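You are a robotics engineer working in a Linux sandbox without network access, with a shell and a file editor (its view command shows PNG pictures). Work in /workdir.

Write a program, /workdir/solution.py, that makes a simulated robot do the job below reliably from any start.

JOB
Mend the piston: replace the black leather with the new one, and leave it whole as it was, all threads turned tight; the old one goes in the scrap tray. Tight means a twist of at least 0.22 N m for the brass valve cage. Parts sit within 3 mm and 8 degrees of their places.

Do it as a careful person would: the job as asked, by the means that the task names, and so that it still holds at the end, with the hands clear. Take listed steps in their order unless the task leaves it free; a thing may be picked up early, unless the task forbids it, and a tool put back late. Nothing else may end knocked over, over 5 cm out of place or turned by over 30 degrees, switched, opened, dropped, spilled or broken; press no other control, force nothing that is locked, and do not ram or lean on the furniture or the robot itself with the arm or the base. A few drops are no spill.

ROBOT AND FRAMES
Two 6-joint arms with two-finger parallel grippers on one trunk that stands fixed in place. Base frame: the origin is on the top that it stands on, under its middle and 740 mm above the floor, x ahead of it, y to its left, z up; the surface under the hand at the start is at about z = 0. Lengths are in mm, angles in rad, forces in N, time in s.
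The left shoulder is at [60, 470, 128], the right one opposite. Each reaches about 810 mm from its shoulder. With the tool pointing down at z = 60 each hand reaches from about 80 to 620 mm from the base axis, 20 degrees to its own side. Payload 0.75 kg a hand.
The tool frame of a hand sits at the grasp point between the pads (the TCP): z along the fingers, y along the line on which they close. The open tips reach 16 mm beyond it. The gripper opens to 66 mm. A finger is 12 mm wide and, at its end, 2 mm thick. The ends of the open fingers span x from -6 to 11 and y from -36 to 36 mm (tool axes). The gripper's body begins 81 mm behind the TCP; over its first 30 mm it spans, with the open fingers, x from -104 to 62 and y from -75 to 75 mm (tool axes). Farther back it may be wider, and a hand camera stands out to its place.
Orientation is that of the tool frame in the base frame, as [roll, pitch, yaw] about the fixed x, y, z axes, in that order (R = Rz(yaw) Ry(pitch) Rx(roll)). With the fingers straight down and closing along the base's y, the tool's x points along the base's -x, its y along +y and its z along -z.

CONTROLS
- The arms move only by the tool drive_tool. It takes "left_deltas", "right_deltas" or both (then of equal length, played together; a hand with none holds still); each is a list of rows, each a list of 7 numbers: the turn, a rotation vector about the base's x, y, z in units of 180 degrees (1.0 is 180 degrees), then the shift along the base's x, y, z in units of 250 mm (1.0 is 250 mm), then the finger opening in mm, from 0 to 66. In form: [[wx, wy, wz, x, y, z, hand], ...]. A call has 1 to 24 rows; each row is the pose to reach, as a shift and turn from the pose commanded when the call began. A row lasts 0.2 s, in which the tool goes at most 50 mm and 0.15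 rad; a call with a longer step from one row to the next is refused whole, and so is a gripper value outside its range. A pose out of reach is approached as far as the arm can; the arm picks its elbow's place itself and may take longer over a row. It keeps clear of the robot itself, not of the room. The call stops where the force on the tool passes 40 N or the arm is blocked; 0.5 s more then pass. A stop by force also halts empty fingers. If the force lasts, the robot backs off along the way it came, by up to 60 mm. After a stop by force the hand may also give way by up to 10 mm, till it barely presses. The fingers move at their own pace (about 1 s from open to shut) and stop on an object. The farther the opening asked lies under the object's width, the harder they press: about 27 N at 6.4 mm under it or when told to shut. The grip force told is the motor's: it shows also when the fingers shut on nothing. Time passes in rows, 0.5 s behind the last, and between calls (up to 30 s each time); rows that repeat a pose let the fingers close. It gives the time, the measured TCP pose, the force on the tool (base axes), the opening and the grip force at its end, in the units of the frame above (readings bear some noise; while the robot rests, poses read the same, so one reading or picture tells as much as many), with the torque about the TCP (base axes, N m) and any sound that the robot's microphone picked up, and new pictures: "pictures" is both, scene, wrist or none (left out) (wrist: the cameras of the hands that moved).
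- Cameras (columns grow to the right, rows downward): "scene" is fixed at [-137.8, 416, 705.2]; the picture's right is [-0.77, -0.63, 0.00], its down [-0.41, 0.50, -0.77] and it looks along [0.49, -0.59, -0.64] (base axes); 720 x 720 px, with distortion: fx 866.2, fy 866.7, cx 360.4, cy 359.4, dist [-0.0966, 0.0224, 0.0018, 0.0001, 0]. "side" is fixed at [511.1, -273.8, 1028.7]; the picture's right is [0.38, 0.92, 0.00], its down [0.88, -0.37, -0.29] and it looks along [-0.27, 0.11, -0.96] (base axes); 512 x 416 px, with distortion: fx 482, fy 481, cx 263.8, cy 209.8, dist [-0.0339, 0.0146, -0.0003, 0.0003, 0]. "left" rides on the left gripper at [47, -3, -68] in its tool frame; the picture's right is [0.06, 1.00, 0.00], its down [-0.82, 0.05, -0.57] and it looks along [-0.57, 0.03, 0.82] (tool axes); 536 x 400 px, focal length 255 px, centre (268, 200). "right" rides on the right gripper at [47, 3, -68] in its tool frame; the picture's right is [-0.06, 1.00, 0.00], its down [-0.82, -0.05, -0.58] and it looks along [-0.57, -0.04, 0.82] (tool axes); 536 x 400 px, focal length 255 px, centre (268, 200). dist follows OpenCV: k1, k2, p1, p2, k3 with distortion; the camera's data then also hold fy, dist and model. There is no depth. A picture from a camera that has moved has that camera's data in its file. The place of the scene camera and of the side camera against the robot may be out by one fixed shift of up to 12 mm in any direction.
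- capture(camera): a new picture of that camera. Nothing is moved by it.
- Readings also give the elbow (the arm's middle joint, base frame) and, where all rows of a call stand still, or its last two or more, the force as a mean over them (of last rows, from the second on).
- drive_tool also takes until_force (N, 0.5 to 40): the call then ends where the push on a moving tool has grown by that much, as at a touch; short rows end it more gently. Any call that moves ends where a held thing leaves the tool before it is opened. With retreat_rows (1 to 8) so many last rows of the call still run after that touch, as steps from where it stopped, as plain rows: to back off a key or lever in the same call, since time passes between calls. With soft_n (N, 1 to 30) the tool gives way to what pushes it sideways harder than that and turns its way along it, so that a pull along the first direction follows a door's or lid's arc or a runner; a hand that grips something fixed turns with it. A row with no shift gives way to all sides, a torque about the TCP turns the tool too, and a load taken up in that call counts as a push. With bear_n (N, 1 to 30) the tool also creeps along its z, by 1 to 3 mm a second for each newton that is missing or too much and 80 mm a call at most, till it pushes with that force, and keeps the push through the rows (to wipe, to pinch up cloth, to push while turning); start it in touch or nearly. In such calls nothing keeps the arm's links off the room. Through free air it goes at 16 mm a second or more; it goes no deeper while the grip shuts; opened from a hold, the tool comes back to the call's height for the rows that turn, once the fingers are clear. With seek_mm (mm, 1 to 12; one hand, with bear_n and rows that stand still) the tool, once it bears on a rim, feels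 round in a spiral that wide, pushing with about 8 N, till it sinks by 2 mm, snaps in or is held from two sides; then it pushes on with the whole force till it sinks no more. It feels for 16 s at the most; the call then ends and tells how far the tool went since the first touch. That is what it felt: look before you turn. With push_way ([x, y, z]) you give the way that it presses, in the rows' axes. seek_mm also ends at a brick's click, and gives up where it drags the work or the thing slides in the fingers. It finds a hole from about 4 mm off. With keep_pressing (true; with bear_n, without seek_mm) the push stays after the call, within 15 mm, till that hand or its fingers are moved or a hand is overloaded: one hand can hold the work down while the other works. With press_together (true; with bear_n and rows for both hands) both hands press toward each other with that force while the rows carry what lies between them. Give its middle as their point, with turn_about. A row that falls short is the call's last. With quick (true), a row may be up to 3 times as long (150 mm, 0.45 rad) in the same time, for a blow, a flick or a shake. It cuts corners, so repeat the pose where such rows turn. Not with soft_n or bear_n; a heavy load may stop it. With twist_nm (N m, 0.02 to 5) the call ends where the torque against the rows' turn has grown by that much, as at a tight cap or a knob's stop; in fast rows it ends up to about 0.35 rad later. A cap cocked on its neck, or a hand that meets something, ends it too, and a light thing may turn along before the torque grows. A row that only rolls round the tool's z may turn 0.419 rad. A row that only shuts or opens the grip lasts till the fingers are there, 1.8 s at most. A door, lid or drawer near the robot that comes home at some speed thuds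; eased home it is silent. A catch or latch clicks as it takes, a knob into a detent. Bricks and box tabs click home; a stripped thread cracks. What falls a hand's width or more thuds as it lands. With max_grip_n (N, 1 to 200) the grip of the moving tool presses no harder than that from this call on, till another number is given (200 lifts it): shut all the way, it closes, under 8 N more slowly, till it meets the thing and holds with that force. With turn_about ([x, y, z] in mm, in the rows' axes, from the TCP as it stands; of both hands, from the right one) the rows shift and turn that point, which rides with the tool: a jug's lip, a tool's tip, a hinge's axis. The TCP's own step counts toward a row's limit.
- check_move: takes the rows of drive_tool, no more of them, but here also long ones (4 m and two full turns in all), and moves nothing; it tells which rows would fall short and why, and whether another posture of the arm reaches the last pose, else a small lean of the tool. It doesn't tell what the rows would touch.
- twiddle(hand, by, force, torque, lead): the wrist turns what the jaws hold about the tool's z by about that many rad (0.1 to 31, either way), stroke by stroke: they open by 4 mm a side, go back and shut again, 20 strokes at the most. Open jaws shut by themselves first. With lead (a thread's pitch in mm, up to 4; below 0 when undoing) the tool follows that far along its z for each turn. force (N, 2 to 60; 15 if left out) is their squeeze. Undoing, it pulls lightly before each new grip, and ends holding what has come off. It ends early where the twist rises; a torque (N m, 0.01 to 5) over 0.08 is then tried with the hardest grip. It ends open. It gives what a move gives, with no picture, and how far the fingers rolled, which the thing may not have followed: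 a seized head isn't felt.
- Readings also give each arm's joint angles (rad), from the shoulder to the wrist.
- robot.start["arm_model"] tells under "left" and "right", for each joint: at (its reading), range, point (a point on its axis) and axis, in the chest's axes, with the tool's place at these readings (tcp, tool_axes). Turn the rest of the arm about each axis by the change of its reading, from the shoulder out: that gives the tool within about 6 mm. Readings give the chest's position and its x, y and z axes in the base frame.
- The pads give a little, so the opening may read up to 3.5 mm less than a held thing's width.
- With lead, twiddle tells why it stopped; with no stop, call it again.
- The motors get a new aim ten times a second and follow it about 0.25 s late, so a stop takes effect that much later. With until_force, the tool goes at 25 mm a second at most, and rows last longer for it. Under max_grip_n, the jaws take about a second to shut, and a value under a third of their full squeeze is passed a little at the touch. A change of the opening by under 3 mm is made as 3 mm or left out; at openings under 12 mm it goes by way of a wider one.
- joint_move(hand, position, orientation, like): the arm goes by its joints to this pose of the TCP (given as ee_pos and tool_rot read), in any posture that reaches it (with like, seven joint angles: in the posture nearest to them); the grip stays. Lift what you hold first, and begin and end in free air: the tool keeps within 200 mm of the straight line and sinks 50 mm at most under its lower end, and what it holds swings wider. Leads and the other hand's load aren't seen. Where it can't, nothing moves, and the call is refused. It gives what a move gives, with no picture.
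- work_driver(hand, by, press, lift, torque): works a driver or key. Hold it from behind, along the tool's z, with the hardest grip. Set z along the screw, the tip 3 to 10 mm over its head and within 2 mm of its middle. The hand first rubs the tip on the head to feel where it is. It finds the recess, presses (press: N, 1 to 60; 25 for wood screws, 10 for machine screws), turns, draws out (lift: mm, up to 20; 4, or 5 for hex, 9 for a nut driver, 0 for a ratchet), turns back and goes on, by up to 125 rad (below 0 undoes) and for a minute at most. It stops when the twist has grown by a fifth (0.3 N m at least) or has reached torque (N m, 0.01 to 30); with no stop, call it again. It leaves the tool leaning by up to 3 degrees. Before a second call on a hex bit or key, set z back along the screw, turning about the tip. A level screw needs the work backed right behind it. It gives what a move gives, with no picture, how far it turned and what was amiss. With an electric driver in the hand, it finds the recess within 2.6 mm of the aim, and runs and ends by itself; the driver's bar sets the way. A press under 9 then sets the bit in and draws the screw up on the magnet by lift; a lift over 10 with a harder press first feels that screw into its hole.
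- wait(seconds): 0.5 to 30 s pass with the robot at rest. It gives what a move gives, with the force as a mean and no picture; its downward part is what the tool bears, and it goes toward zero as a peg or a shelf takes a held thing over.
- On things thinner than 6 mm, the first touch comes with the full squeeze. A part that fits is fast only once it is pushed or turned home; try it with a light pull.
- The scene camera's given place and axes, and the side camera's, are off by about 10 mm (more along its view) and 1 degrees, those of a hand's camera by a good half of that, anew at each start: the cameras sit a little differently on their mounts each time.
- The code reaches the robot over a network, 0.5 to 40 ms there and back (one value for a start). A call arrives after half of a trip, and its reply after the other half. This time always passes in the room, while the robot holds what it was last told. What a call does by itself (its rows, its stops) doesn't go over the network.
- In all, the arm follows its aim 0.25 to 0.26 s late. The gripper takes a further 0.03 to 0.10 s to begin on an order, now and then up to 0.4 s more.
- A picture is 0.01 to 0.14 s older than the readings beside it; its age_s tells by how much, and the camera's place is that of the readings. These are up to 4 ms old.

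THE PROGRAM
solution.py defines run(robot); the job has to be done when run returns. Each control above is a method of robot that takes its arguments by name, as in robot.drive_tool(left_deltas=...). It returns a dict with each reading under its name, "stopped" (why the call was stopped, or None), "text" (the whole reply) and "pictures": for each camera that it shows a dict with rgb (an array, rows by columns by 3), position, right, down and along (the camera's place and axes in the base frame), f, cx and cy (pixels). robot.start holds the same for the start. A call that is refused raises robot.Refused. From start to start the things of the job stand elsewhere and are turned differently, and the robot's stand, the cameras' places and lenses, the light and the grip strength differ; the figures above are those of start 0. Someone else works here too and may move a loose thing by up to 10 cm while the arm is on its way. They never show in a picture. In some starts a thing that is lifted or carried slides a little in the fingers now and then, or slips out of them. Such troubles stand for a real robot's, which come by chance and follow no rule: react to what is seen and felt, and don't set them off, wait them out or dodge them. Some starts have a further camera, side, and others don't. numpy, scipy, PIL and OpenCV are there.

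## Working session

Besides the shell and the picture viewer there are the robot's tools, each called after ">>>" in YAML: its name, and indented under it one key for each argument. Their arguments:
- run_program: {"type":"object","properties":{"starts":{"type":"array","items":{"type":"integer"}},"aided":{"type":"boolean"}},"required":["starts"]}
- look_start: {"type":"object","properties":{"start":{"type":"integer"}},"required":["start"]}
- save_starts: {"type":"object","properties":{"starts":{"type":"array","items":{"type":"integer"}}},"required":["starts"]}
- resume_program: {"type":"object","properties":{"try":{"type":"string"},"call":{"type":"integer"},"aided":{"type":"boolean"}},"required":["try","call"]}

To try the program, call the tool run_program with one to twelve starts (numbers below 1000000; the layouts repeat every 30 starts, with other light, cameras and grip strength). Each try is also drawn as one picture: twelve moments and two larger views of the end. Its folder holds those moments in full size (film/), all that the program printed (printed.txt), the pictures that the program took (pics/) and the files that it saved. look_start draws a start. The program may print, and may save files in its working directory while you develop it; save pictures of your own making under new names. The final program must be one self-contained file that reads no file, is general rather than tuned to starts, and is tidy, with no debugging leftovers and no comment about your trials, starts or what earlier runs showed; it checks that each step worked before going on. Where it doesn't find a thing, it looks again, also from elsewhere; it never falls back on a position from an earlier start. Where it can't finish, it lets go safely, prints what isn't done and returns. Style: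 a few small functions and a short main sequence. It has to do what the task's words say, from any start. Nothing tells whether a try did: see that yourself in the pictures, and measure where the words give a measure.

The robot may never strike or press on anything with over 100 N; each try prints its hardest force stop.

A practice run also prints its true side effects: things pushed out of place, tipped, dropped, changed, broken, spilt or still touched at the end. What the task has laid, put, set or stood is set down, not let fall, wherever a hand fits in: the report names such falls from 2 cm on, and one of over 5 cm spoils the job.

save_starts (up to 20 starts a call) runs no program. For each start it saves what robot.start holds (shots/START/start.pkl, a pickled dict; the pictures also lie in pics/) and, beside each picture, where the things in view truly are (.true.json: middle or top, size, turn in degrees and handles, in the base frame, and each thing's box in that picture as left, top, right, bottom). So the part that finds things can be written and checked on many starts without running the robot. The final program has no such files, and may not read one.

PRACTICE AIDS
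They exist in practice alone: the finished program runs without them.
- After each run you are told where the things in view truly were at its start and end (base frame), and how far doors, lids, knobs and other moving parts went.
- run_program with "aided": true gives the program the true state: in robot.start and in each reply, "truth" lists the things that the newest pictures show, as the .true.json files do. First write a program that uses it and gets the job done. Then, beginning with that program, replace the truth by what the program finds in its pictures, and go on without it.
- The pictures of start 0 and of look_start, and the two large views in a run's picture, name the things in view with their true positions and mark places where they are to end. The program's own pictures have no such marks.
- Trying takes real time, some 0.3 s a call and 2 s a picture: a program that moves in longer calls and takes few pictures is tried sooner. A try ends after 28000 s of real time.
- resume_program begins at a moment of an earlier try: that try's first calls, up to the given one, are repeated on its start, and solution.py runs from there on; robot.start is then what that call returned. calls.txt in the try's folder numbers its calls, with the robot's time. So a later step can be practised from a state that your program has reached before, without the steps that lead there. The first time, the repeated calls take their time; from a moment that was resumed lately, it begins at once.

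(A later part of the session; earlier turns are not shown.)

```bash
cd /workdir; ls -la . src dev runs; cat mk.sh; cat src/a_geo.py
```

```text
.:
total 84
drwxr-xr-x  9 agent agent  4096 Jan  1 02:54 .
drwxr-xr-x 22 root  root   4096 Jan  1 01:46 ..
drwxr-xr-x  2 agent agent  4096 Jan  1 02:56 __pycache__
drwxr-xr-x  2 agent agent  4096 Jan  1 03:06 dev
-rwxr-xr-x  1 agent agent   137 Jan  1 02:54 mk.sh
drwxr-xr-x  2 agent agent  4096 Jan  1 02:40 pics
drwxr-xr-x 18 agent agent  4096 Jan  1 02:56 runs
drwxr-xr-x 32 agent agent  4096 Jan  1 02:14 shots
-rw-r--r--  1 agent agent 44338 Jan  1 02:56 solution.py
drwxr-xr-x  2 agent agent  4096 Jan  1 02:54 src
drwxr-xr-x  3 agent agent  4096 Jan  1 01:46 start0

dev:
total 116
drwxr-xr-x 2 agent agent 4096 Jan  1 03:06 .
drwxr-xr-x 9 agent agent 4096 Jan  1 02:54 ..
-rw-r--r-- 1 agent agent 1382 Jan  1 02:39 blk.py
-rw-r--r-- 1 agent agent 2280 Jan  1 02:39 blk2.py
-rw-r--r-- 1 agent agent 1134 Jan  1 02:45 cal.py
-rw-r--r-- 1 agent agent 2056 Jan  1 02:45 cal1.py
-rw-r--r-- 1 agent agent 3963 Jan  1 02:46 cal2.py
-rw-r--r-- 1 agent agent 1385 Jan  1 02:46 cal3.py
-rw-r--r-- 1 agent agent 1280 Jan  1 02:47 cal4.py
-rw-r--r-- 1 agent agent 3449 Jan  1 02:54 dbg.py
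-rw-r--r-- 1 agent agent  973 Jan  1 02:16 e1.py
-rw-r--r-- 1 agent agent  932 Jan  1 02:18 e2.py
-rw-r--r-- 1 agent agent 1107 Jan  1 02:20 e3.py
-rw-r--r-- 1 agent agent 1364 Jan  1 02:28 e4.py
-rw-r--r-- 1 agent agent 1222 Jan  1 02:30 e5.py
-rw-r--r-- 1 agent agent 1485 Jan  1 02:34 e6.py
-rw-r--r-- 1 agent agent 1234 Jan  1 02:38 fing.py
-rw-r--r-- 1 agent agent 2077 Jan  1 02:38 fing2.py
-rw-r--r-- 1 agent agent 2232 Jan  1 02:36 fric.py
-rw-r--r-- 1 agent agent 3518 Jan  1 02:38 geo.py
-rw-r--r-- 1 agent agent 2769 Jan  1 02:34 lib0.py
-rw-r--r-- 1 agent agent  844 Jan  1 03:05 mv.py
-rw-r--r-- 1 agent agent  674 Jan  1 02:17 sheet.py
-rw-r--r-- 1 agent agent  625 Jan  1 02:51 t1.py
-rw-r--r-- 1 agent agent  457 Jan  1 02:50 t1b.py
-rw-r--r-- 1 agent agent  708 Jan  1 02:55 t2.py
-rw-r--r-- 1 agent agent  542 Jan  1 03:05 t3.py
-rw-r--r-- 1 agent agent  939 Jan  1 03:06 t4.py
-rw-r--r-- 1 agent agent  818 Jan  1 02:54 x1.py

runs:
total 72
drwxr-xr-x 18 agent agent 4096 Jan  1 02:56 .
drwxr-xr-x  9 agent agent 4096 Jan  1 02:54 ..
drwxr-xr-x  4 agent agent 4096 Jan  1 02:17 003_start0
drwxr-xr-x  4 agent agent 4096 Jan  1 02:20 004_start0
drwxr-xr-x  4 agent agent 4096 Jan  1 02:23 005_start0
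drwxr-xr-x  4 agent agent 4096 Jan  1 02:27 006_start0
drwxr-xr-x  4 agent agent 4096 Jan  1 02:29 007_start0
drwxr-xr-x  4 agent agent 4096 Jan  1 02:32 008_start0
drwxr-xr-x  4 agent agent 4096 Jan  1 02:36 009_start0
drwxr-xr-x  4 agent agent 4096 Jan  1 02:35 009_start1
drwxr-xr-x  4 agent agent 4096 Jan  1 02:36 009_start11
drwxr-xr-x  4 agent agent 4096 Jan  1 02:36 009_start15
drwxr-xr-x  4 agent agent 4096 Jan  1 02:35 009_start20
drwxr-xr-x  4 agent agent 4096 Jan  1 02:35 009_start3
drwxr-xr-x  4 agent agent 4096 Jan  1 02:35 009_start4
drwxr-xr-x  4 agent agent 4096 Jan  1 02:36 009_start6
drwxr-xr-x  5 agent agent 4096 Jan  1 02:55 010_start0
drwxr-xr-x  5 agent agent 4096 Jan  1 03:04 011_start0

src:
total 56
drwxr-xr-x 2 agent agent  4096 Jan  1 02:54 .
drwxr-xr-x 9 agent agent  4096 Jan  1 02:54 ..
-rw-r--r-- 1 agent agent 10578 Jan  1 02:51 a_geo.py
-rw-r--r-- 1 agent agent  2286 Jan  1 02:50 b_parts.py
-rw-r--r-- 1 agent agent  8856 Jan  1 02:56 c_arm.py
-rw-r--r-- 1 agent agent 18351 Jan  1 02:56 d_job.py
#!/bin/bash
cd /workdir; cat src/a_geo.py src/b_parts.py src/c_arm.py src/d_job.py "$@" > solution.py; python3 -m py_compile solution.py
import cv2
import numpy as np
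from scipy.spatial.transform import Rotation


class Trouble(Exception):
    """A step that could not be done."""


# ---------------------------------------------------------------- poses (4 x 4, mm and rad)

def frame(place=(0, 0, 0), turn=(0, 0, 0)):
    pose = np.eye(4)
    pose[:3, :3], pose[:3, 3] = Rotation.from_rotvec(turn).as_matrix(), place
    return pose


def up(z):
    return frame((0, 0, z))


def spin(angle):
    return frame(turn=(0, 0, angle))


def inv(pose):
    return np.linalg.inv(pose)


def apply(pose, points):
    return np.asarray(points, float) @ pose[:3, :3].T + pose[:3, 3]


def gap(a, b):
    """Shift and turn, in base axes, that lead from pose a to pose b."""
    return np.r_[b[:3, 3] - a[:3, 3], Rotation.from_matrix(b[:3, :3] @ a[:3, :3].T).as_rotvec()]


def moved(pose, step):
    new = frame(turn=step[3:]) @ pose
    new[:3, 3] = pose[:3, 3] + step[:3]
    return new


def grid(*axes):
    return np.stack(np.meshgrid(*axes), -1).reshape(-1, len(axes)).astype(float)


def span(reach, step):
    return step * np.arange(-(reach // step), reach // step + 1)


size = np.linalg.norm
DOWN = np.diag([-1., 1., -1., 1.])


# ---------------------------------------------------------------- shapes, known by their edges

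def line(a, b, step=2.5):
    """Points along a straight edge, each with the edge's direction."""
    a, b = np.array(a, float), np.array(b, float)
    count = max(2, int(size(b - a) / step))
    share = (np.arange(count)[:, None] + .5) / count
    return np.c_[a + (b - a) * share, np.tile((b - a) / size(b - a), (count, 1))]


def loop(corners, z, step=2.5):
    return np.vstack([line((*corners[i - 1], z), (*corners[i], z), step) for i in range(len(corners))])


def circle(radius, z):
    a = np.linspace(0, 2 * np.pi, int(16 + 1.6 * radius), endpoint=False)
    return np.c_[radius * np.cos(a), radius * np.sin(a), z + 0 * a, -np.sin(a), np.cos(a), 0 * a]


class Shape:
    """A round body given by its profile (radius, z), with the rims, walls and lines that show."""

    def __init__(self, profile=(), rims=(), walls=(), lines=(), radius=np.hypot):
        self.walls, self.radius = list(walls), radius
        self.fixed = np.vstack([circle(*rim) for rim in rims] + list(lines))
        self.solid = np.zeros((600, 300), np.uint8)
        if len(profile):
            cv2.fillPoly(self.solid, [np.round(np.array(profile) * 4).astype(np.int32)], 1)
            self.solid = cv2.erode(self.solid, np.ones((5, 5), np.uint8))
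        self.middle = np.array([0, 0, self.fixed[:, 2].mean()])

    def edges(self, eye):
        """The edges that show from the point eye."""
        edges = [self.fixed]
        far, way = np.hypot(*eye[:2]), np.arctan2(eye[1], eye[0])
        for radius, low, high in self.walls:
            if far > radius + 2:
                for a in way + np.array([-1, 1]) * np.arccos(radius / far):
                    x, y = radius * np.cos(a), radius * np.sin(a)
                    edges.append(line((x, y, low), (x, y, high)))
        edges = np.vstack(edges)
        return edges[~self.hides(edges[:, :3], eye)]

    def hides(self, points, eye):
        rays = (eye - points) / size(eye - points, axis=1)[:, None]
        path = points[:, None] + rays[:, None] * np.arange(1., 170, 1.2)[:, None]
        radius = np.minimum(self.radius(path[..., 0], path[..., 1]) * 4, 299).astype(int)
        height = np.clip(path[..., 2] * 4, -1, 599).astype(int)
        return self.solid[height, radius].any(axis=1)


# ---------------------------------------------------------------- pictures

class View:
    """A hand camera's picture, with the camera's pose and what the fingers cover."""

    def __init__(self, picture, camera, covered=None):
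        self.image = cv2.GaussianBlur(picture["rgb"].astype(np.float32), (0, 0), .7)
        self.focus, self.centre = picture["f"], np.array([picture["cx"], picture["cy"]]) - .5
        self.camera, self.eye = camera, camera[:3, 3]
        self.free = np.zeros(self.image.shape[:2], np.float32)
        self.free[4:-4, 4:-4] = 1
        for outline in covered or ():
            cv2.fillPoly(self.free, [np.round(outline).astype(np.int32)], 0)

    def pixels(self, points):
        local = (points - self.eye) @ self.camera[:3, :3]
        return self.focus * local[..., :2] / np.maximum(local[..., 2:], 1) + self.centre

    def on_level(self, pixels, z):
        rays = np.c_[(pixels - self.centre) / self.focus, np.ones(len(pixels))] @ self.camera[:3, :3].T
        return self.eye + rays * (z - self.eye[2]) / np.minimum(rays[:, 2:], -.05)

    def at(self, pixels, image=None):
        image = self.image if image is None else image
        flat = np.resize(pixels.astype(np.float32), (-(-pixels.size // 2048), 1024, 2))
        values = cv2.remap(image, flat, None, cv2.INTER_LINEAR, borderMode=cv2.BORDER_REPLICATE)
        values = values.reshape(-1, *image.shape[2:])[:pixels.size // 2]
        return values.reshape(*pixels.shape[:-1], *image.shape[2:])

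    def outline(self, points, ways):
        """Where edge points fall in the picture, and the edge's normal there."""
        pixels = self.pixels(points)
        along = self.pixels(points + .1 * ways) - pixels
        return pixels, along[..., ::-1] * [-1, 1] / (size(along, axis=-1, keepdims=True) + 1e-9)

    def nearest_edge(self, pixels, normals, reach):
        """Distance along each normal to the likeliest edge, and how clear that edge is."""
        steps = np.arange(-reach - 1, reach + 1.1, .5)
        across = pixels[:, None] + steps[:, None] * normals[:, None]
        along = (normals[:, ::-1] * [1, -1])[:, None]
        shade = sum(self.at(across + k * along) for k in (-1, 0, 1)) / 3
        slope = size((shade[:, 2:] - shade[:, :-2]) / (shade.mean(axis=1, keepdims=True) + 25), axis=2)
        left, mid, right, steps = slope[:, :-2], slope[:, 1:-1], slope[:, 2:], steps[2:-2]
        merit = (mid >= left) * (mid >= right) * np.minimum(mid, .25) * np.exp(-(steps / reach) ** 2)
        best = np.arange(len(pixels)), merit.argmax(axis=1)
        left, mid, right = left[best], mid[best], right[best]
        clear = np.clip(mid / .12, 0, 1) * (merit[best] > .01)
        return steps[best[1]] + np.clip(.25 * (left - right) / np.minimum(left - 2 * mid + right, -1e-6), -1, 1), clear


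def visible(view, parts, pose, others=()):
    """Edges of parts [(shape, place in the pose's frame)] that neither they nor others hide."""
    bodies = [(shape, inv(pose @ place)) for shape, place in parts] + [(s, inv(p)) for s, p in others]
    found = []
    for index, (shape, place) in enumerate(parts):
        edges = shape.edges(apply(bodies[index][1], view.eye))
        edges = np.c_[apply(place, edges[:, :3]), edges[:, 3:] @ place[:3, :3].T]
        for other, back in bodies[:index] + bodies[index + 1:]:
            edges = edges[~other.hides(apply(back @ pose, edges[:, :3]), apply(back, view.eye))]
        found.append(edges)
    return np.vstack(found)


def likely(view, parts, poses, shifts, others=(), count=5):
    """Of the poses, each shifted by each shift, a few unlike ones whose edges meet most contrast."""
    scores = []
    for pose in poses:
        edges = visible(view, parts, pose, others)
        edges = edges[::1 + len(edges) // 130]
        points, ways = apply(pose, edges[:, :3]), edges[:, 3:] @ pose[:3, :3].T
        for some in np.array_split(shifts, 1 + len(shifts) // 3000):
            pixels, normals = view.outline(points + some[:, None], ways)
            one, two = view.at(pixels + 2 * normals), view.at(pixels - 2 * normals)
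            free = view.at(pixels, view.free)
            contrast = np.minimum(size((one - two) / (one + two + 50), axis=2), .2)
            scores.append((contrast * free).sum(axis=1) / np.maximum(free.sum(axis=1), .7 * len(edges) + 1e-9))
    marks = np.vstack([apply(place, shape.fixed[::9, :3]) for shape, place in parts])
    chosen, images = [], []
    for index in np.argsort(-np.concatenate(scores))[:400]:
        pose = frame(shifts[index % len(shifts)]) @ poses[index // len(shifts)]
        image = view.pixels(apply(pose, marks))
        if len(chosen) < count and all(size(image - other, axis=1).mean() > 4 for other in images):
            chosen.append(pose)
            images.append(image)
    return chosen


def fit(views, parts, guess, spread, others=(), reaches=(6, 4, 3, 2, 2)):
    """Pose that lays the parts' edges on those in the pictures, and the share that match.

    spread is how far the guess may be out: sideways, in height, in tilt and in turn.
    """
    pivot = frame(np.mean([apply(place, shape.middle) for shape, place in parts], axis=0))
    stiffness = np.diag((.6 / np.array(spread, float)[[0, 0, 1, 2, 2, 3]]) ** 2)
    state, pose = np.zeros(6), guess
    for reach in reaches:
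        slopes, misses, clears = [], [], []
        for view in views:
            edges = visible(view, parts, pose, others)
            points = apply(pose, edges[:, :3])
            pixels, normals = view.outline(points, edges[:, 3:] @ pose[:3, :3].T)
            seen = view.at(pixels, view.free) > .9
            if seen.sum() < 12:
                return guess, 0.
            miss, clear = view.nearest_edge(pixels[seen], normals[seen], reach)
            slope = np.transpose([((view.pixels(points + .01 * axis) - pixels) * normals).sum(axis=1) * 100
                                  for axis in guess[:3, :3].T])
            lever = (points - apply(pose, pivot[:3, 3])) @ guess[:3, :3]
            slopes.append(np.c_[slope, np.cross(lever, slope)][seen])
            misses.append(miss)
            clears.append(clear)
        slope, miss, clear = np.vstack(slopes), np.concatenate(misses), np.concatenate(clears)
        step = np.zeros(6)
        for width in reach * np.array([1, .6, .4, .3, .25, .25]):
            weighted = slope.T * clear / (1 + ((miss - slope @ step) / width) ** 2) ** 2
            step = np.linalg.solve(weighted @ slope + stiffness, weighted @ miss - stiffness @ state)
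        state += step
        pose = guess @ pivot @ frame(state[:3], state[3:]) @ inv(pivot)
    return pose, float(np.mean(clear * np.exp(-(miss - slope @ step) ** 2)))


def search(view, parts, poses, shifts, spread, others=(), count=5):
    """The best fit that starts from one of the likely poses, and its share of matching edges."""
    fits = [fit([view], parts, pose, spread, others) for pose in likely(view, parts, poses, shifts, others, count)]
    return max(fits, key=lambda result: result[1], default=(None, 0.))
```

```bash
cd /workdir; cat src/b_parts.py src/c_arm.py
```

```text
# ---------------------------------------------------------------- the things of the job (mm)

def rounded(x, y, radius=0.):
    """Corners of a rectangle of half sides x and y."""
    turns = np.linspace(0, np.pi / 2, 3) if radius else [0]
    return [(sx * (x - radius) + radius * np.cos(a + k * np.pi / 2), sy * (y - radius) + radius * np.sin(a + k * np.pi / 2))
            for k, (sx, sy) in enumerate([(1, 1), (-1, 1), (-1, -1), (1, -1)]) for a in turns]


HEXAGON = [(18.15 * np.cos(a), 18.15 * np.sin(a)) for a in np.arange(6) * np.pi / 3]
CUP = [(14.7, 0), (26, 0), (28, 4), (28, 18), (26, 18), (24, 4), (14.7, 4)]

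BLOCK = Shape([(0, 0), (60, 0), (60, 29), (0, 29)], lines=[loop(rounded(44.8, 60), 29, 4), loop(rounded(45, 60), 0, 4)],
              radius=lambda x, y: np.maximum(abs(x) * 4 / 3, abs(y)))
STEM = Shape([(0, 33), (26, 33), (26, 38), (14, 38), (14, 104), (12.5, 106), (0, 106)],
             rims=[(26, 38), (14, 38)], walls=[(14, 40, 104)])
POPPET = Shape([(0, 0), (12.5, 0), (12.5, 5.5), (5, 5.5), (6.2, 20), (4.8, 21.7), (0, 21.7)],
               rims=[(12.4, 0), (12.5, 3.1), (12.5, 5.3), (6.2, 20.1), (4.8, 21.7)])
LEATHER = Shape(CUP, rims=[(28, 18), (26.1, 18), (14.7, 4), (14.7, 0), (28, 3.9)])
WORN = Shape(CUP, rims=[(27.7, 17.5), (14.7, 4), (14.7, 0), (28, 3.5)])
RING = Shape([(14.6, 0), (22.5, 0), (22.5, 25), (21.4, 26), (15.4, 26), (14.6, 25)],
             rims=[(22.5, 24.9), (21.4, 26), (14.5, 25.1), (15.3, 26), (14.9, 0), (22.5, .8)], walls=[(22.5, 1, 25)])
CAGE = Shape([(14.5, 0), (22.5, 0), (22.5, 37), (14.5, 37), (14.5, 65), (21.6, 65), (21.6, 69), (16.5, 69),
              (16.5, 89), (0, 89), (0, 60), (14.5, 60)],
             rims=[(5.8, 89), (21.6, 68.9), (21.6, 65), (22.4, 37.3), (22.5, .5)], walls=[(22.5, 1, 37)],
             lines=[loop(HEXAGON, 89, 2)] + [line((*corner, 70), (*corner, 88)) for corner in HEXAGON])
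TRAY = Shape(lines=[loop(rounded(70, 55, 12), 30, 5)])


class Part:
    """A loose part: its look, its seat on the piston, and where and how it is gripped."""

    def __init__(self, name, shape, colour, seat, height, grip, width):
        self.name, self.shape, self.colour, self.seat = name, shape, colour, seat
        self.height, self.grip, self.width = height, grip, width
        self.pose = None


# ---------------------------------------------------------------- an arm with its hand and camera

JOINTS = [0, 1, 3, 4, 5, 6]
FRICTION = np.array([.003, .012, .009, .004, .006, .004])
OPEN = 66.


def finger_lines(width, side, margin=0.):
    """Corners of a finger's outline in the tool frame: inner edge, tip, outer edge."""
    y = side * (width / 2 - margin)
    back, front = np.array([-1.7 - margin, y, 16 + margin]), np.array([8.3 + margin, y, 16 + margin])
    outer = front + [0, side * (1.55 + 2 * margin), 0]
    return back + 70 * np.array([-.354, side * .096, -1]), back, front, outer, outer + 28 * np.array([.2, side * .44, -1])


class Arm:
    def __init__(self, robot, side):
        self.robot, self.side = robot, side
        model, chest = robot.start["arm_model"][side], np.array(robot.start["chest position"])
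        self.zero, self.limits = np.array(model["at"])[JOINTS], np.array(model["range"])[JOINTS]
        self.pivots, self.axes = np.array(model["point"])[JOINTS] + chest, np.array(model["axis"])[JOINTS]
        self.tool = frame(model["tcp"] + chest, Rotation.from_matrix(np.transpose(model["tool_axes"])).as_rotvec())
        self.read(robot.start)
        self.aim, self.goal, self.opening = self.pose, self.pose, OPEN
        self.sag, self.way, self.friction = np.zeros(6), np.zeros(6), FRICTION.copy()
        sign = 1 if side == "right" else -1
        axes = [[-.0598 * sign, .9982, 0], [-.8167, -.0489 * sign, -.575], [-.574, -.0344 * sign, .8182]]
        self.mount = frame((47, 2.8 * sign, -68.1), Rotation.from_matrix(np.transpose(axes)).as_rotvec())

    def read(self, reply):
        self.pose = frame(reply[self.side + "_ee_pos"], Rotation.from_euler("xyz", reply[self.side + "_tool_rot"]).as_rotvec())
        self.joints = self.solve(self.pose, np.array(reply[self.side + "_joint angles"])[JOINTS])
        self.width, self.torque = reply[self.side + "_grip_width"], np.array(reply[self.side + "_torque"])
        self.reply = reply

    def forward(self, joints):
        """Tool pose at these joint angles, and its rate of change with each."""
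        chain, pivots, axes = np.eye(4), [], []
        for pivot, axis, angle in zip(self.pivots, self.axes, joints - self.zero):
            pivots.append(apply(chain, pivot))
            axes.append(chain[:3, :3] @ axis)
            link = frame(turn=axis * angle)
            link[:3, 3] = pivot - link[:3, :3] @ pivot
            chain = chain @ link
        pose = chain @ self.tool
        return pose, np.c_[np.cross(axes, pose[:3, 3] - np.array(pivots)), axes].T

    def solve(self, goal, joints):
        for _ in range(40):
            pose, rates = self.forward(joints)
            step = np.linalg.lstsq(rates, gap(pose, goal), rcond=None)[0]
            joints = joints + step * min(1, .3 / (abs(step).max() + 1e-9))
            if abs(step).max() < 1e-4:
                break
        return joints

    def bearing(self, place):
        """Direction from the shoulder to a place: the hand's heading there with the wrist in the middle."""
        return np.arctan2(*(place[:2] - self.pivots[0, :2])[::-1])

    def posture(self, goal):
        bearing = self.bearing(goal[:3, 3])
        roll = (bearing - np.arctan2(goal[1, 1], goal[0, 1]) + 1.5 * np.pi) % (2 * np.pi) - np.pi
        return self.solve(goal, np.array([bearing, .3, 1., 0, 1.6, roll]))

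    def reaches(self, goal):
        joints = self.posture(goal)
        inside = np.minimum(joints - self.limits[:, 0], self.limits[:, 1] - joints) > [.04, .04, .45, .04, .06, .04]
        return inside.all() and size(gap(self.forward(joints)[0], goal)) < 1

    def eased(self, goal):
        """The goal, with the fingers leaning outward as far as the arm needs to reach it."""
        across = spin(self.bearing(goal[:3, 3]))[:3, 1]
        for lean in np.arange(0, .9, .05):
            pose = moved(goal, np.r_[0, 0, 0, -lean * across])
            if self.reaches(pose):
                return pose
        raise Trouble("a place is out of reach")

    def drive(self, aims, **options):
        steps = [gap(self.aim, aim) for aim in aims]
        rows = [[*(step[3:] / np.pi).tolist(), *(step[:3] / 250).tolist(), float(self.opening)] for step in steps]
        self.read(self.robot.drive_tool(**{self.side + "_deltas": rows, "pictures": "none", **options}))
        self.aim = self.pose if self.reply["stopped"] else aims[-1]
        return not self.reply["stopped"]

    def move(self, goal, pace=30., give=99.):
        """Goes straight to goal, leading each joint by its sag and friction; False if it was stopped.

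        What is missed teaches the lead for the next move, unless the hand ends over give mm too high.
        """
        self.goal, start, first, last = goal, self.pose, self.joints, self.posture(goal)
        step = gap(start, goal)
        count = int(1 + max(size(step[:3]) / pace, abs(last - first).max() / .08))
        joints, way_before, aims = first, self.way, []
        for share in np.arange(1, count + 1) / count:
            pose = self.forward(first + share * (last - first))[0]
            pose[:3, 3] = start[:3, 3] + share * step[:3]
            before, joints = joints, self.solve(pose, joints)
            self.way = np.where(abs(joints - before) > .0007 / count, np.sign(joints - before), self.way)
            if not aims:
                slack = gap(self.aim, self.forward(first + self.sag + self.way * self.friction)[0])
                rows = int(1 + max(size(slack[:3]) / 40, size(slack[3:]) / .12))
                aims = [moved(self.aim, slack * row / rows) for row in range(1, rows + 1)]
            aims.append(self.forward(joints + self.sag + self.way * self.friction)[0])
        for index in range(0, len(aims), 24):
            if not self.drive(aims[index:index + 24]):
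                return False
        if self.pose[2, 3] - goal[2, 3] < give:
            miss = np.clip(joints - self.joints, -.03, .03) * (abs(last - first) > .0007)
            turned = (self.way * way_before < 0) * (size(step[:3]) < 25)
            friction = np.clip(self.friction + turned * self.way * miss / 2, .5 * FRICTION, 1.8 * FRICTION)
            self.sag = np.clip(self.sag + miss - self.way * (friction - self.friction), -.06, .06)
            self.friction = friction
        return True

    def settle(self, goal, within=.5, pace=30.):
        """Moves till the hand is that near to goal."""
        for _ in range(7):
            if not self.move(goal, pace):
                return False
            miss = gap(self.pose, goal)
            if size(miss[:3]) < within and size(miss[3:]) < within / 80:
                break
        return True

    def travel(self, goal, height, within=2.):
        """Up to a safe height, across, and down to goal."""
        if size(goal[:2, 3] - self.pose[:2, 3]) > 15 or size(gap(self.pose, goal)[3:]) > .3:
            for pose in (self.pose, goal):
                if pose[2, 3] < height - 5 and not self.move(self.eased(up(height - pose[2, 3]) @ pose)):
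                    return False
        return self.settle(self.eased(goal), within)

    def slide(self, goal, step):
        """Goes on from the last goal to this one in short steps; False where something holds the hand up."""
        back = gap(goal, self.goal)
        for share in np.linspace(1, 0, int(2 + size(back[:3]) / step))[1:]:
            stage = moved(goal, share * back)
            if not self.move(stage, 4, give=1.5) or self.pose[2, 3] - stage[2, 3] > 3.5:
                return False
        return True

    def grip(self, opening, force=200):
        self.opening = opening
        self.drive([self.aim], max_grip_n=force)
        return self.width

    def look(self):
        self.drive([self.aim], pictures="wrist")
        picture = self.reply["pictures"][self.side]
        lens = View(picture, self.mount)
        covered = []
        for side in (-1, 1):
            outline = lens.pixels(np.array(finger_lines(self.width, side, .9)))
            covered.append(np.vstack([outline, outline[-1] + [side * 600, 60], [outline[0, 0] + side * 600, 900]]))
        return View(picture, self.pose @ self.mount, covered)

    def calibrate(self, picture):
        """Finds how the camera sits on the hand from where the open fingers show."""
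        lines = []
        for side in (-1, 1):
            root, back, front, outer, top = finger_lines(OPEN, side)
            lines += [line((root + back) / 2, back, 2), line(back, front, 1.2), line(outer, top, 1.5)]
        shifts = grid(span(16, .8), span(16, .8), span(32, 2)) @ self.mount[:3, :3].T
        pose, match = search(View(picture, self.mount), [(Shape(lines=lines), np.eye(4))], [np.eye(4)], shifts,
                             (5, 5, .008, .008), count=8)
        if match > .8:
            self.mount = inv(pose) @ self.mount
        return match > .8
```

```bash
cd /workdir; cat src/d_job.py
```

```text
# ---------------------------------------------------------------- the job

HERE = np.eye(4)
GOOD = .45
PITCH = 2.
POPPET_SEAT, STEM_TOP = 106., 128.
ROBOT = [(0, 0, 60, 999), (60, -470, 120, 999), (60, 470, 120, 999)]


def level(pose):
    """The same place and axis, without any turn about that axis."""
    axis = np.cross([0, 0, 1], pose[:3, 2])
    return frame(pose[:3, 3], axis * np.arccos(np.clip(pose[2, 2], -1, 1)) / (size(axis) + 1e-12))


def heading_of(pose):
    return np.arctan2(-pose[0, 1], pose[1, 1])


def in_hand(part):
    """Where a part is meant to sit in the tool frame."""
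    return inv(frame((0 if part.shape is CAGE else 2, 0, part.grip)) @ DOWN)


def hand_for(pose, heading, held, lift=0.):
    """Tool pose that brings a part, held so, lift mm above pose."""
    return level(pose) @ spin(heading) @ up(lift) @ inv(held)


def tones(view):
    """Warmth and brightness of each pixel."""
    logs = np.log(view.image + 10)
    return np.dstack([logs[..., 0] - logs[..., 2], logs.mean(axis=2)])


def mask(view, table, colour):
    warmth, light = np.moveaxis(tones(view) - table, 2, 0)
    found = {"warm": warmth > .3, "black": (light < -.4) & (warmth < .15), "white": (light > .25) & (warmth < 0)}
    return found[colour] * view.free


def room(places, headings, grip, obstacles):
    """Least distance between the hand, gripping at that height, and obstacles (x, y, radius, height)."""
    offsets = obstacles[:, :2] - places[:, None]
    cos, sin = np.cos(headings)[:, None], np.sin(headings)[:, None]
    x, y = cos * offsets[..., 0] + sin * offsets[..., 1], cos * offsets[..., 1] - sin * offsets[..., 0]
    least = np.hypot(x, y) - 35
    for back, front, side, above in [(-15, 15, 45, -18), (-25, 35, 78, 15), (-85, 0, 35, 40), (-70, 110, 80, 72)]:
        distance = np.hypot(np.maximum(0, np.maximum(back - x, x - front)), np.maximum(0, abs(y) - side))
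        least = np.where(obstacles[:, 3] > grip + above, np.minimum(least, distance), least)
    return (least - obstacles[:, 2]).min(axis=1)


class Job:
    def __init__(self, robot):
        self.robot, self.right, self.left = robot, Arm(robot, "right"), Arm(robot, "left")
        self.worn = Part("black leather", WORN, "black", seat=38, height=18, grip=21, width=56)
        self.new = Part("new leather", LEATHER, "warm", seat=38, height=18, grip=21, width=56)
        self.ring = Part("spacer ring", RING, "warm", seat=42, height=26, grip=33, width=45)
        self.upper = Part("upper leather", LEATHER, "warm", seat=68, height=18, grip=21, width=56)
        self.cage = Part("valve cage", CAGE, "warm", seat=72, height=89, grip=90, width=31.4)
        self.parts = [self.worn, self.new, self.ring, self.upper, self.cage]
        self.stack = [self.worn, self.ring, self.upper, self.cage]
        self.piston = self.tray = None
        self.clutter, self.table = np.zeros((0, 4)), {}

    # ---- seeing

    def model(self, without=None):
        parts = [(BLOCK, HERE), (STEM, HERE)] + [(part.shape, up(part.seat)) for part in self.stack if part is not without]
        return parts if self.cage in self.stack else parts + [(POPPET, up(POPPET_SEAT))]

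    def bodies(self, without=None):
        return [(shape, self.piston @ place) for shape, place in self.model(without)]

    def overview(self, arm, bearing, radius):
        """A picture of the table from high up, that way and that far from the shoulder."""
        arm.travel(frame((*arm.pivots[0, :2], 335), (0, 0, bearing)) @ frame((radius, 0, 0), (0, .2, 0)) @ DOWN, 260, 15)
        view = arm.look()
        self.table.setdefault(arm.side, np.median(tones(view)[:260, 130:410][view.free[:260, 130:410] > 0], axis=0))
        return view

    def floor(self, place):
        """The table's pose at a place, as the right arm reads it."""
        shoulder = frame(self.right.pivots[0])
        swing = spin(self.right.bearing(place) - self.right.bearing(self.piston[:3, 3]))
        plane = level(shoulder @ swing @ inv(shoulder) @ self.piston)
        offset = np.r_[place[:2] - plane[:2, 3], 0]
        return frame(offset - [0, 0, offset @ plane[:3, 2]]) @ plane

    def coloured(self, arm, view, colour, points, shifts):
        """The shifts that bring most of the points onto that colour."""
        share = view.at(view.pixels(points + shifts[:, None]), mask(view, self.table[arm.side], colour)).mean(axis=1)
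        return shifts[share > .6]

    def survey(self):
        for arm in (self.left, self.right):
            if not arm.calibrate(self.robot.start["pictures"][arm.side]):
                raise Trouble("fingers")
        self.find_tray()
        self.rest(self.left)
        self.new.pose = None
        for count, place in enumerate([(.5, 250), (1., 260), (.75, 350), (1.25, 340), (.1, 250), (1.5, 250)]):
            view = self.overview(self.right, *place)
            self.note_leaflet(view)
            if self.piston is None:
                self.spot_piston(view)
            if self.piston is not None and self.new.pose is None:
                self.new.pose = self.spot(self.right, view, self.new, self.floor(np.array([230., -200])), 330)
            if self.new.pose is not None and count >= 2:
                return
        raise Trouble("the piston or the new leather was not found")

    def note_leaflet(self, view):
        white = cv2.morphologyEx(mask(view, self.table["right"], "white"), cv2.MORPH_OPEN, np.ones((7, 7)))
        points = view.on_level(np.argwhere(white[::6, ::6])[:, ::-1] * 6., 0)
        cells = np.unique(np.round(points[:, :2] / 20) * 20, axis=0)
        cells = cells[size(cells, axis=1) < 750]
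        self.clutter = np.vstack([self.clutter, np.c_[cells, np.tile([10, 120], (len(cells), 1))]])

    def spot_piston(self, view):
        middle = frame((280, -150, 0))
        shifts = self.coloured(self.right, view, "warm", apply(middle, circle(38, 29)[::4, :3]), grid(span(260, 3), span(330, 3), [0]))
        poses = [middle @ spin(angle) for angle in np.arange(-12, 12) * np.pi / 24]
        if len(shifts):
            fits = [fit([view], self.model()[:-1], pose, (6, 8, .04, .1), [(CAGE, pose @ up(self.cage.seat))])
                    for pose in likely(view, [(BLOCK, HERE)], poses, shifts, count=8)]
            pose, match = max(fits, key=lambda result: result[1])
            if match > GOOD:
                self.piston = pose

    def spot(self, arm, view, part, near, reach):
        """Pose of a part that stands within reach of near, or None."""
        step = size(view.eye - near[:3, 3]) / 130
        shifts = grid(span(reach, step), span(reach, step), span(7, 3.5))
        radius = {CAGE: 11, RING: 18.5}.get(part.shape, 25)
        shifts = self.coloured(arm, view, part.colour, apply(near, circle(radius, part.height - 1)[::4, :3]), shifts)
        for x, y, radius, _ in self.obstacles(part):
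            shifts = shifts[size(shifts[:, :2] + near[:2, 3] - [x, y], axis=1) > radius]
        if not len(shifts):
            return None
        turns = np.arange(6) * np.pi / 18 if part is self.cage else [0]
        pose, match = search(view, [(part.shape, HERE)], [near @ spin(turn) for turn in turns], shifts, (5, 6, .02, .1))
        return pose if match > GOOD else None

    def find(self, arm, part):
        """Looks for a loose part, first from above its last place and then from all round."""
        last = part.pose[:3, 3]
        radius = size(last[:2] - arm.pivots[0, :2])
        for aside, back in [(0, 100), (.3, 170), (-.3, 170), (.3, 30), (-.3, 30)]:
            view = self.overview(arm, arm.bearing(last) + aside, np.clip(radius - back, 200, 400))
            pose = self.spot(arm, view, part, self.floor(last) if arm is self.right else frame((*last[:2], 0)), 260)
            if pose is not None:
                return pose
        raise Trouble(f"the {part.name} was not found")

    def find_tray(self):
        for place in [(-.8, 340), (-.5, 340), (-1.05, 340), (-.65, 390), (-.8, 240), (-.2, 300)]:
            view = self.overview(self.left, *place)
            middle = frame((*apply(spin(place[0]), (place[1] + 120, 0, 0))[:2] + self.left.pivots[0, :2], 0))
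            poses = [middle @ spin(angle) for angle in np.arange(-12, 12) * np.pi / 24]
            pose, match = search(view, [(TRAY, HERE)], poses, grid(span(200, 4), span(220, 4), [0]), (6, 8, .03, .1))
            if match > .6:
                self.tray = pose
                return
        raise Trouble("the scrap tray was not found")

    def see_piston(self, heading, height, reach=3):
        """Looks down on the piston with the empty hand and takes its pose anew."""
        self.right.travel(level(self.piston) @ spin(heading) @ up(height) @ DOWN, self.safe())
        view = self.right.look()
        shifts = grid(span(reach, 1), span(reach, 1), span(reach, 1.5))
        hidden = [(CAGE, self.piston @ up(self.cage.seat))] if self.cage in self.stack else []
        pose, match = search(view, self.model(self.cage), [self.piston], shifts, (2, 2, .01, .02), hidden, count=3)
        if match > GOOD:
            self.piston = pose
        return view, match

    def see_cage(self, view, near, turns):
        others = self.bodies(self.cage)[2:]
        shifts = grid(span(5, 1), span(5, 1), span(4, 1))
        return search(view, [(CAGE, HERE)], [near @ spin(turn) for turn in turns], shifts, (3, 3, .01, .1), others, count=4)

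    def see_held(self, arm, part):
        """Pose of the held part in the tool frame."""
        view, meant = arm.look(), arm.pose @ in_hand(part)
        poses = [meant @ up(part.grip - 10) @ frame(turn=(0, tip, 0)) @ up(10 - part.grip) for tip in (0, -.1, .1)]
        pose, match = search(view, [(part.shape, HERE)], poses, grid(span(5, 1), span(5, 1), span(7, 1)), (3, 4, .06, 1e-4))
        if match < GOOD or abs(arm.width - part.width) > 4:
            raise Trouble(f"the {part.name} is not in the hand")
        return inv(arm.pose) @ pose

    # ---- planning

    def safe(self, part=None):
        """Height of the TCP at which the hand, with this part, clears all things on the table."""
        return (175 if self.cage in self.stack else STEM_TOP) + 22 + (part.grip if part else 16)

    def obstacles(self, but=None):
        found = list(ROBOT) + [(*part.pose[:2, 3], 23 if part.width < 50 else 28, part.height)
                               for part in self.parts if part.pose is not None and part is not but]
        if self.piston is not None:
            found.append((*self.piston[:2, 3], 30, 165 if self.cage in self.stack else STEM_TOP))
            found += [(x, y, 20, 30) for x, y, _ in apply(self.piston, np.r_[grid([-30, 0, 30], span(45, 30), [0]), grid([-30, 30], [-45, 45], [0]), grid([0], [-66, 66], [0])])]
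        if self.tray is not None:
            found += [(x, y, 30, 30) for x, y, _ in apply(self.tray, grid([-45, 0, 45], [-30, 30], [0]))]
        return np.vstack([found, self.clutter])

    def best_grasp(self, arm, part, places, cost=0., turns=span(2.1, .175)):
        """Of the places, and the hand's turns there, the one with most room."""
        obstacles, options = self.obstacles(part), []
        bearings = np.array([arm.bearing(place) for place in places])
        for turn in turns:
            merit = np.minimum(room(places, bearings + turn, part.grip, obstacles), 40) - cost - 4 * abs(turn)
            options += zip(-merit, range(len(places)), bearings + turn)
        for _, index, heading in sorted(options)[:300]:
            if arm.reaches(hand_for(frame((*places[index], 0)), heading, in_hand(part))):
                return places[index], heading
        raise Trouble(f"no room for the {part.name}")

    def free_spot(self, part):
        places = grid(np.arange(40, 420, 12), np.arange(-380, 120, 12))
        right, left = (size(places - arm.pivots[0, :2], axis=1) for arm in (self.right, self.left))
        usable = (right > 230) & (right < (480 if part is self.cage else 530)) & ((left < 530) | (part is not self.worn))
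        cost = .03 * size(places - self.piston[:2, 3], axis=1)
        others = np.array([other.pose[:2, 3] for other in self.parts if other.pose is not None] + [self.piston[:2, 3]])
        cost += .4 * np.maximum(0, (150 if part is self.cage else 110) - size(places[:, None] - others, axis=2).min(axis=1))
        return self.best_grasp(self.right, part, places[usable], cost[usable])

    # ---- handling

    def rest(self, arm):
        arm.travel(frame((260, 400 if arm is self.left else -330, 300)) @ DOWN, 260, within=15)

    def close_on(self, arm, part):
        if abs(arm.grip(0, 200 if part is self.cage else 20) - part.width) > 4:
            arm.grip(OPEN)
            raise Trouble(f"the {part.name} was not gripped")

    def take_off(self, part):
        arm, heading = self.right, self.right.bearing(self.piston[:3, 3]) - .6
        self.see_piston(heading, 150)
        grasp = hand_for(self.piston, heading, in_hand(part), part.seat)
        arm.settle(grasp @ up(-25))
        arm.slide(grasp, 13)
        arm.settle(grasp)
        self.close_on(arm, part)
        self.stack.remove(part)
        self.draw_off(part, part.seat)

    def draw_off(self, part, start):
        grasp = self.right.pose
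        for lift in np.linspace(0, STEM_TOP + 8 - start, 8)[1:]:
            self.right.move(grasp @ up(-lift), 6)

    def set_down(self, arm, part, pose, heading):
        arm.travel(hand_for(pose, heading, in_hand(part), 25), self.safe(part))
        held = self.see_held(arm, part)
        above = arm.eased(hand_for(pose, heading, held, 14))
        arm.settle(above, 1.5)
        if arm.slide(frame(-30 * pose[:3, 2]) @ above, 2.5):
            raise Trouble(f"the {part.name} met nothing to stand on")
        arm.move(arm.pose, give=-99)
        standing = arm.pose @ held
        arm.grip(OPEN)
        arm.move(arm.pose @ up(-35), 15)
        return standing

    def park(self, part):
        place, heading = self.free_spot(part)
        part.pose = self.set_down(self.right, part, self.floor(place), heading)

    def fetch(self, arm, part):
        for _ in range(5):
            place = part.pose[:2, 3]
            turns = span(2.1, .175)
            if part is self.cage:
                turns = (heading_of(part.pose) - arm.bearing(place) + np.pi / 6) % (np.pi / 3) - np.pi / 6 + span(2.1, np.pi / 3)
            _, heading = self.best_grasp(arm, part, place[None], turns=turns)
            arm.travel(hand_for(part.pose, heading, in_hand(part), 45), self.safe())
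            pose = self.spot(arm, arm.look(), part, part.pose, 30)
            if pose is None:
                part.pose = self.find(arm, part)
                continue
            part.pose, moved_by = pose, size(pose[:2, 3] - place)
            if part is self.cage:
                heading += (heading_of(pose) - heading + np.pi / 6) % (np.pi / 3) - np.pi / 6
            if moved_by < 10:
                grasp = hand_for(pose, heading, in_hand(part))
                arm.settle(grasp @ up(-24), .8)
                arm.slide(grasp, 9)
                arm.settle(grasp, .8)
                self.close_on(arm, part)
                arm.move(arm.pose @ up(-30), 10)
                part.pose = None
                return
        raise Trouble(f"the {part.name} could not be picked up")

    def thread_on(self, part, heading, seat):
        """Lowers the held part over the stem till it rests; gives the height at which it does."""
        arm = self.right
        arm.travel(hand_for(self.piston, heading, in_hand(part), STEM_TOP + 10), self.safe(part))
        held = self.see_held(arm, part)
        arm.settle(hand_for(self.piston, heading, held, STEM_TOP + 3))
        for height, step in [(115, 6), (99, 2.7), (seat + 4, 6), (seat - 6, 2.5)]:
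            if not arm.slide(hand_for(self.piston, heading, held, height), step):
                break
        arm.move(arm.pose, give=-99)
        return (inv(self.piston) @ arm.pose @ held)[2, 3]

    def put_on(self, part):
        arm, heading = self.right, self.right.bearing(self.piston[:3, 3]) - .6
        self.fetch(arm, part)
        height = self.thread_on(part, heading, part.seat)
        if height > part.seat + 3:
            raise Trouble(f"the {part.name} did not go home")
        arm.grip(OPEN)
        self.stack.append(part)
        arm.move(arm.pose @ up(-20), 8)
        self.see_piston(heading, 150)

    def grip_cage(self, height, sense):
        """Takes the cage by two flats, with the wrist wound back for half a turn; gives the cage's height."""
        arm = self.right
        heading = arm.bearing(self.piston[:3, 3]) - sense * np.pi / 2
        heading += (heading_of(arm.pose) - heading + np.pi / 6) % (np.pi / 3) - np.pi / 6
        arm.settle(hand_for(self.piston, heading, in_hand(self.cage), height + 3), 1.5)
        pose, match = self.see_cage(arm.look(), level(self.piston) @ up(height) @ spin(heading), span(.53, .13))
        if match < GOOD:
            raise Trouble("the valve cage is not seen on the piston")
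        heading += (heading_of(pose) - heading + np.pi / 6) % (np.pi / 3) - np.pi / 6
        height = (inv(self.piston) @ pose)[2, 3]
        arm.settle(hand_for(self.piston, heading, in_hand(self.cage), height), .7)
        self.close_on(arm, self.cage)
        return height

    def turn_cage(self, angle):
        for _ in range(2):
            self.right.move(self.right.pose @ up(-PITCH * angle / 4 / np.pi) @ spin(-angle / 2), give=-99)

    def unscrew(self):
        arm, heading = self.right, self.right.bearing(self.piston[:3, 3])
        self.see_piston(heading, 250, 9)
        self.see_piston(heading - np.pi / 2, 195)
        heights = [self.cage.seat]
        for _ in range(14):
            heights.append(self.grip_cage(heights[-1] + 1, 1))
            if len(heights) > 9 and heights[-1] - heights[-3] < .8:
                self.stack.remove(self.cage)
                return self.draw_off(self.cage, heights[-1])
            self.turn_cage(np.pi)
            arm.grip(52)
        raise Trouble("the valve cage does not come loose")

    def scrap(self):
        self.rest(self.right)
        self.find_tray()
        self.worn.pose = self.find(self.left, self.worn)
        self.fetch(self.left, self.worn)
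        self.set_down(self.left, self.worn, self.tray @ up(4), self.left.bearing(self.tray[:3, 3]))
        self.rest(self.left)
```

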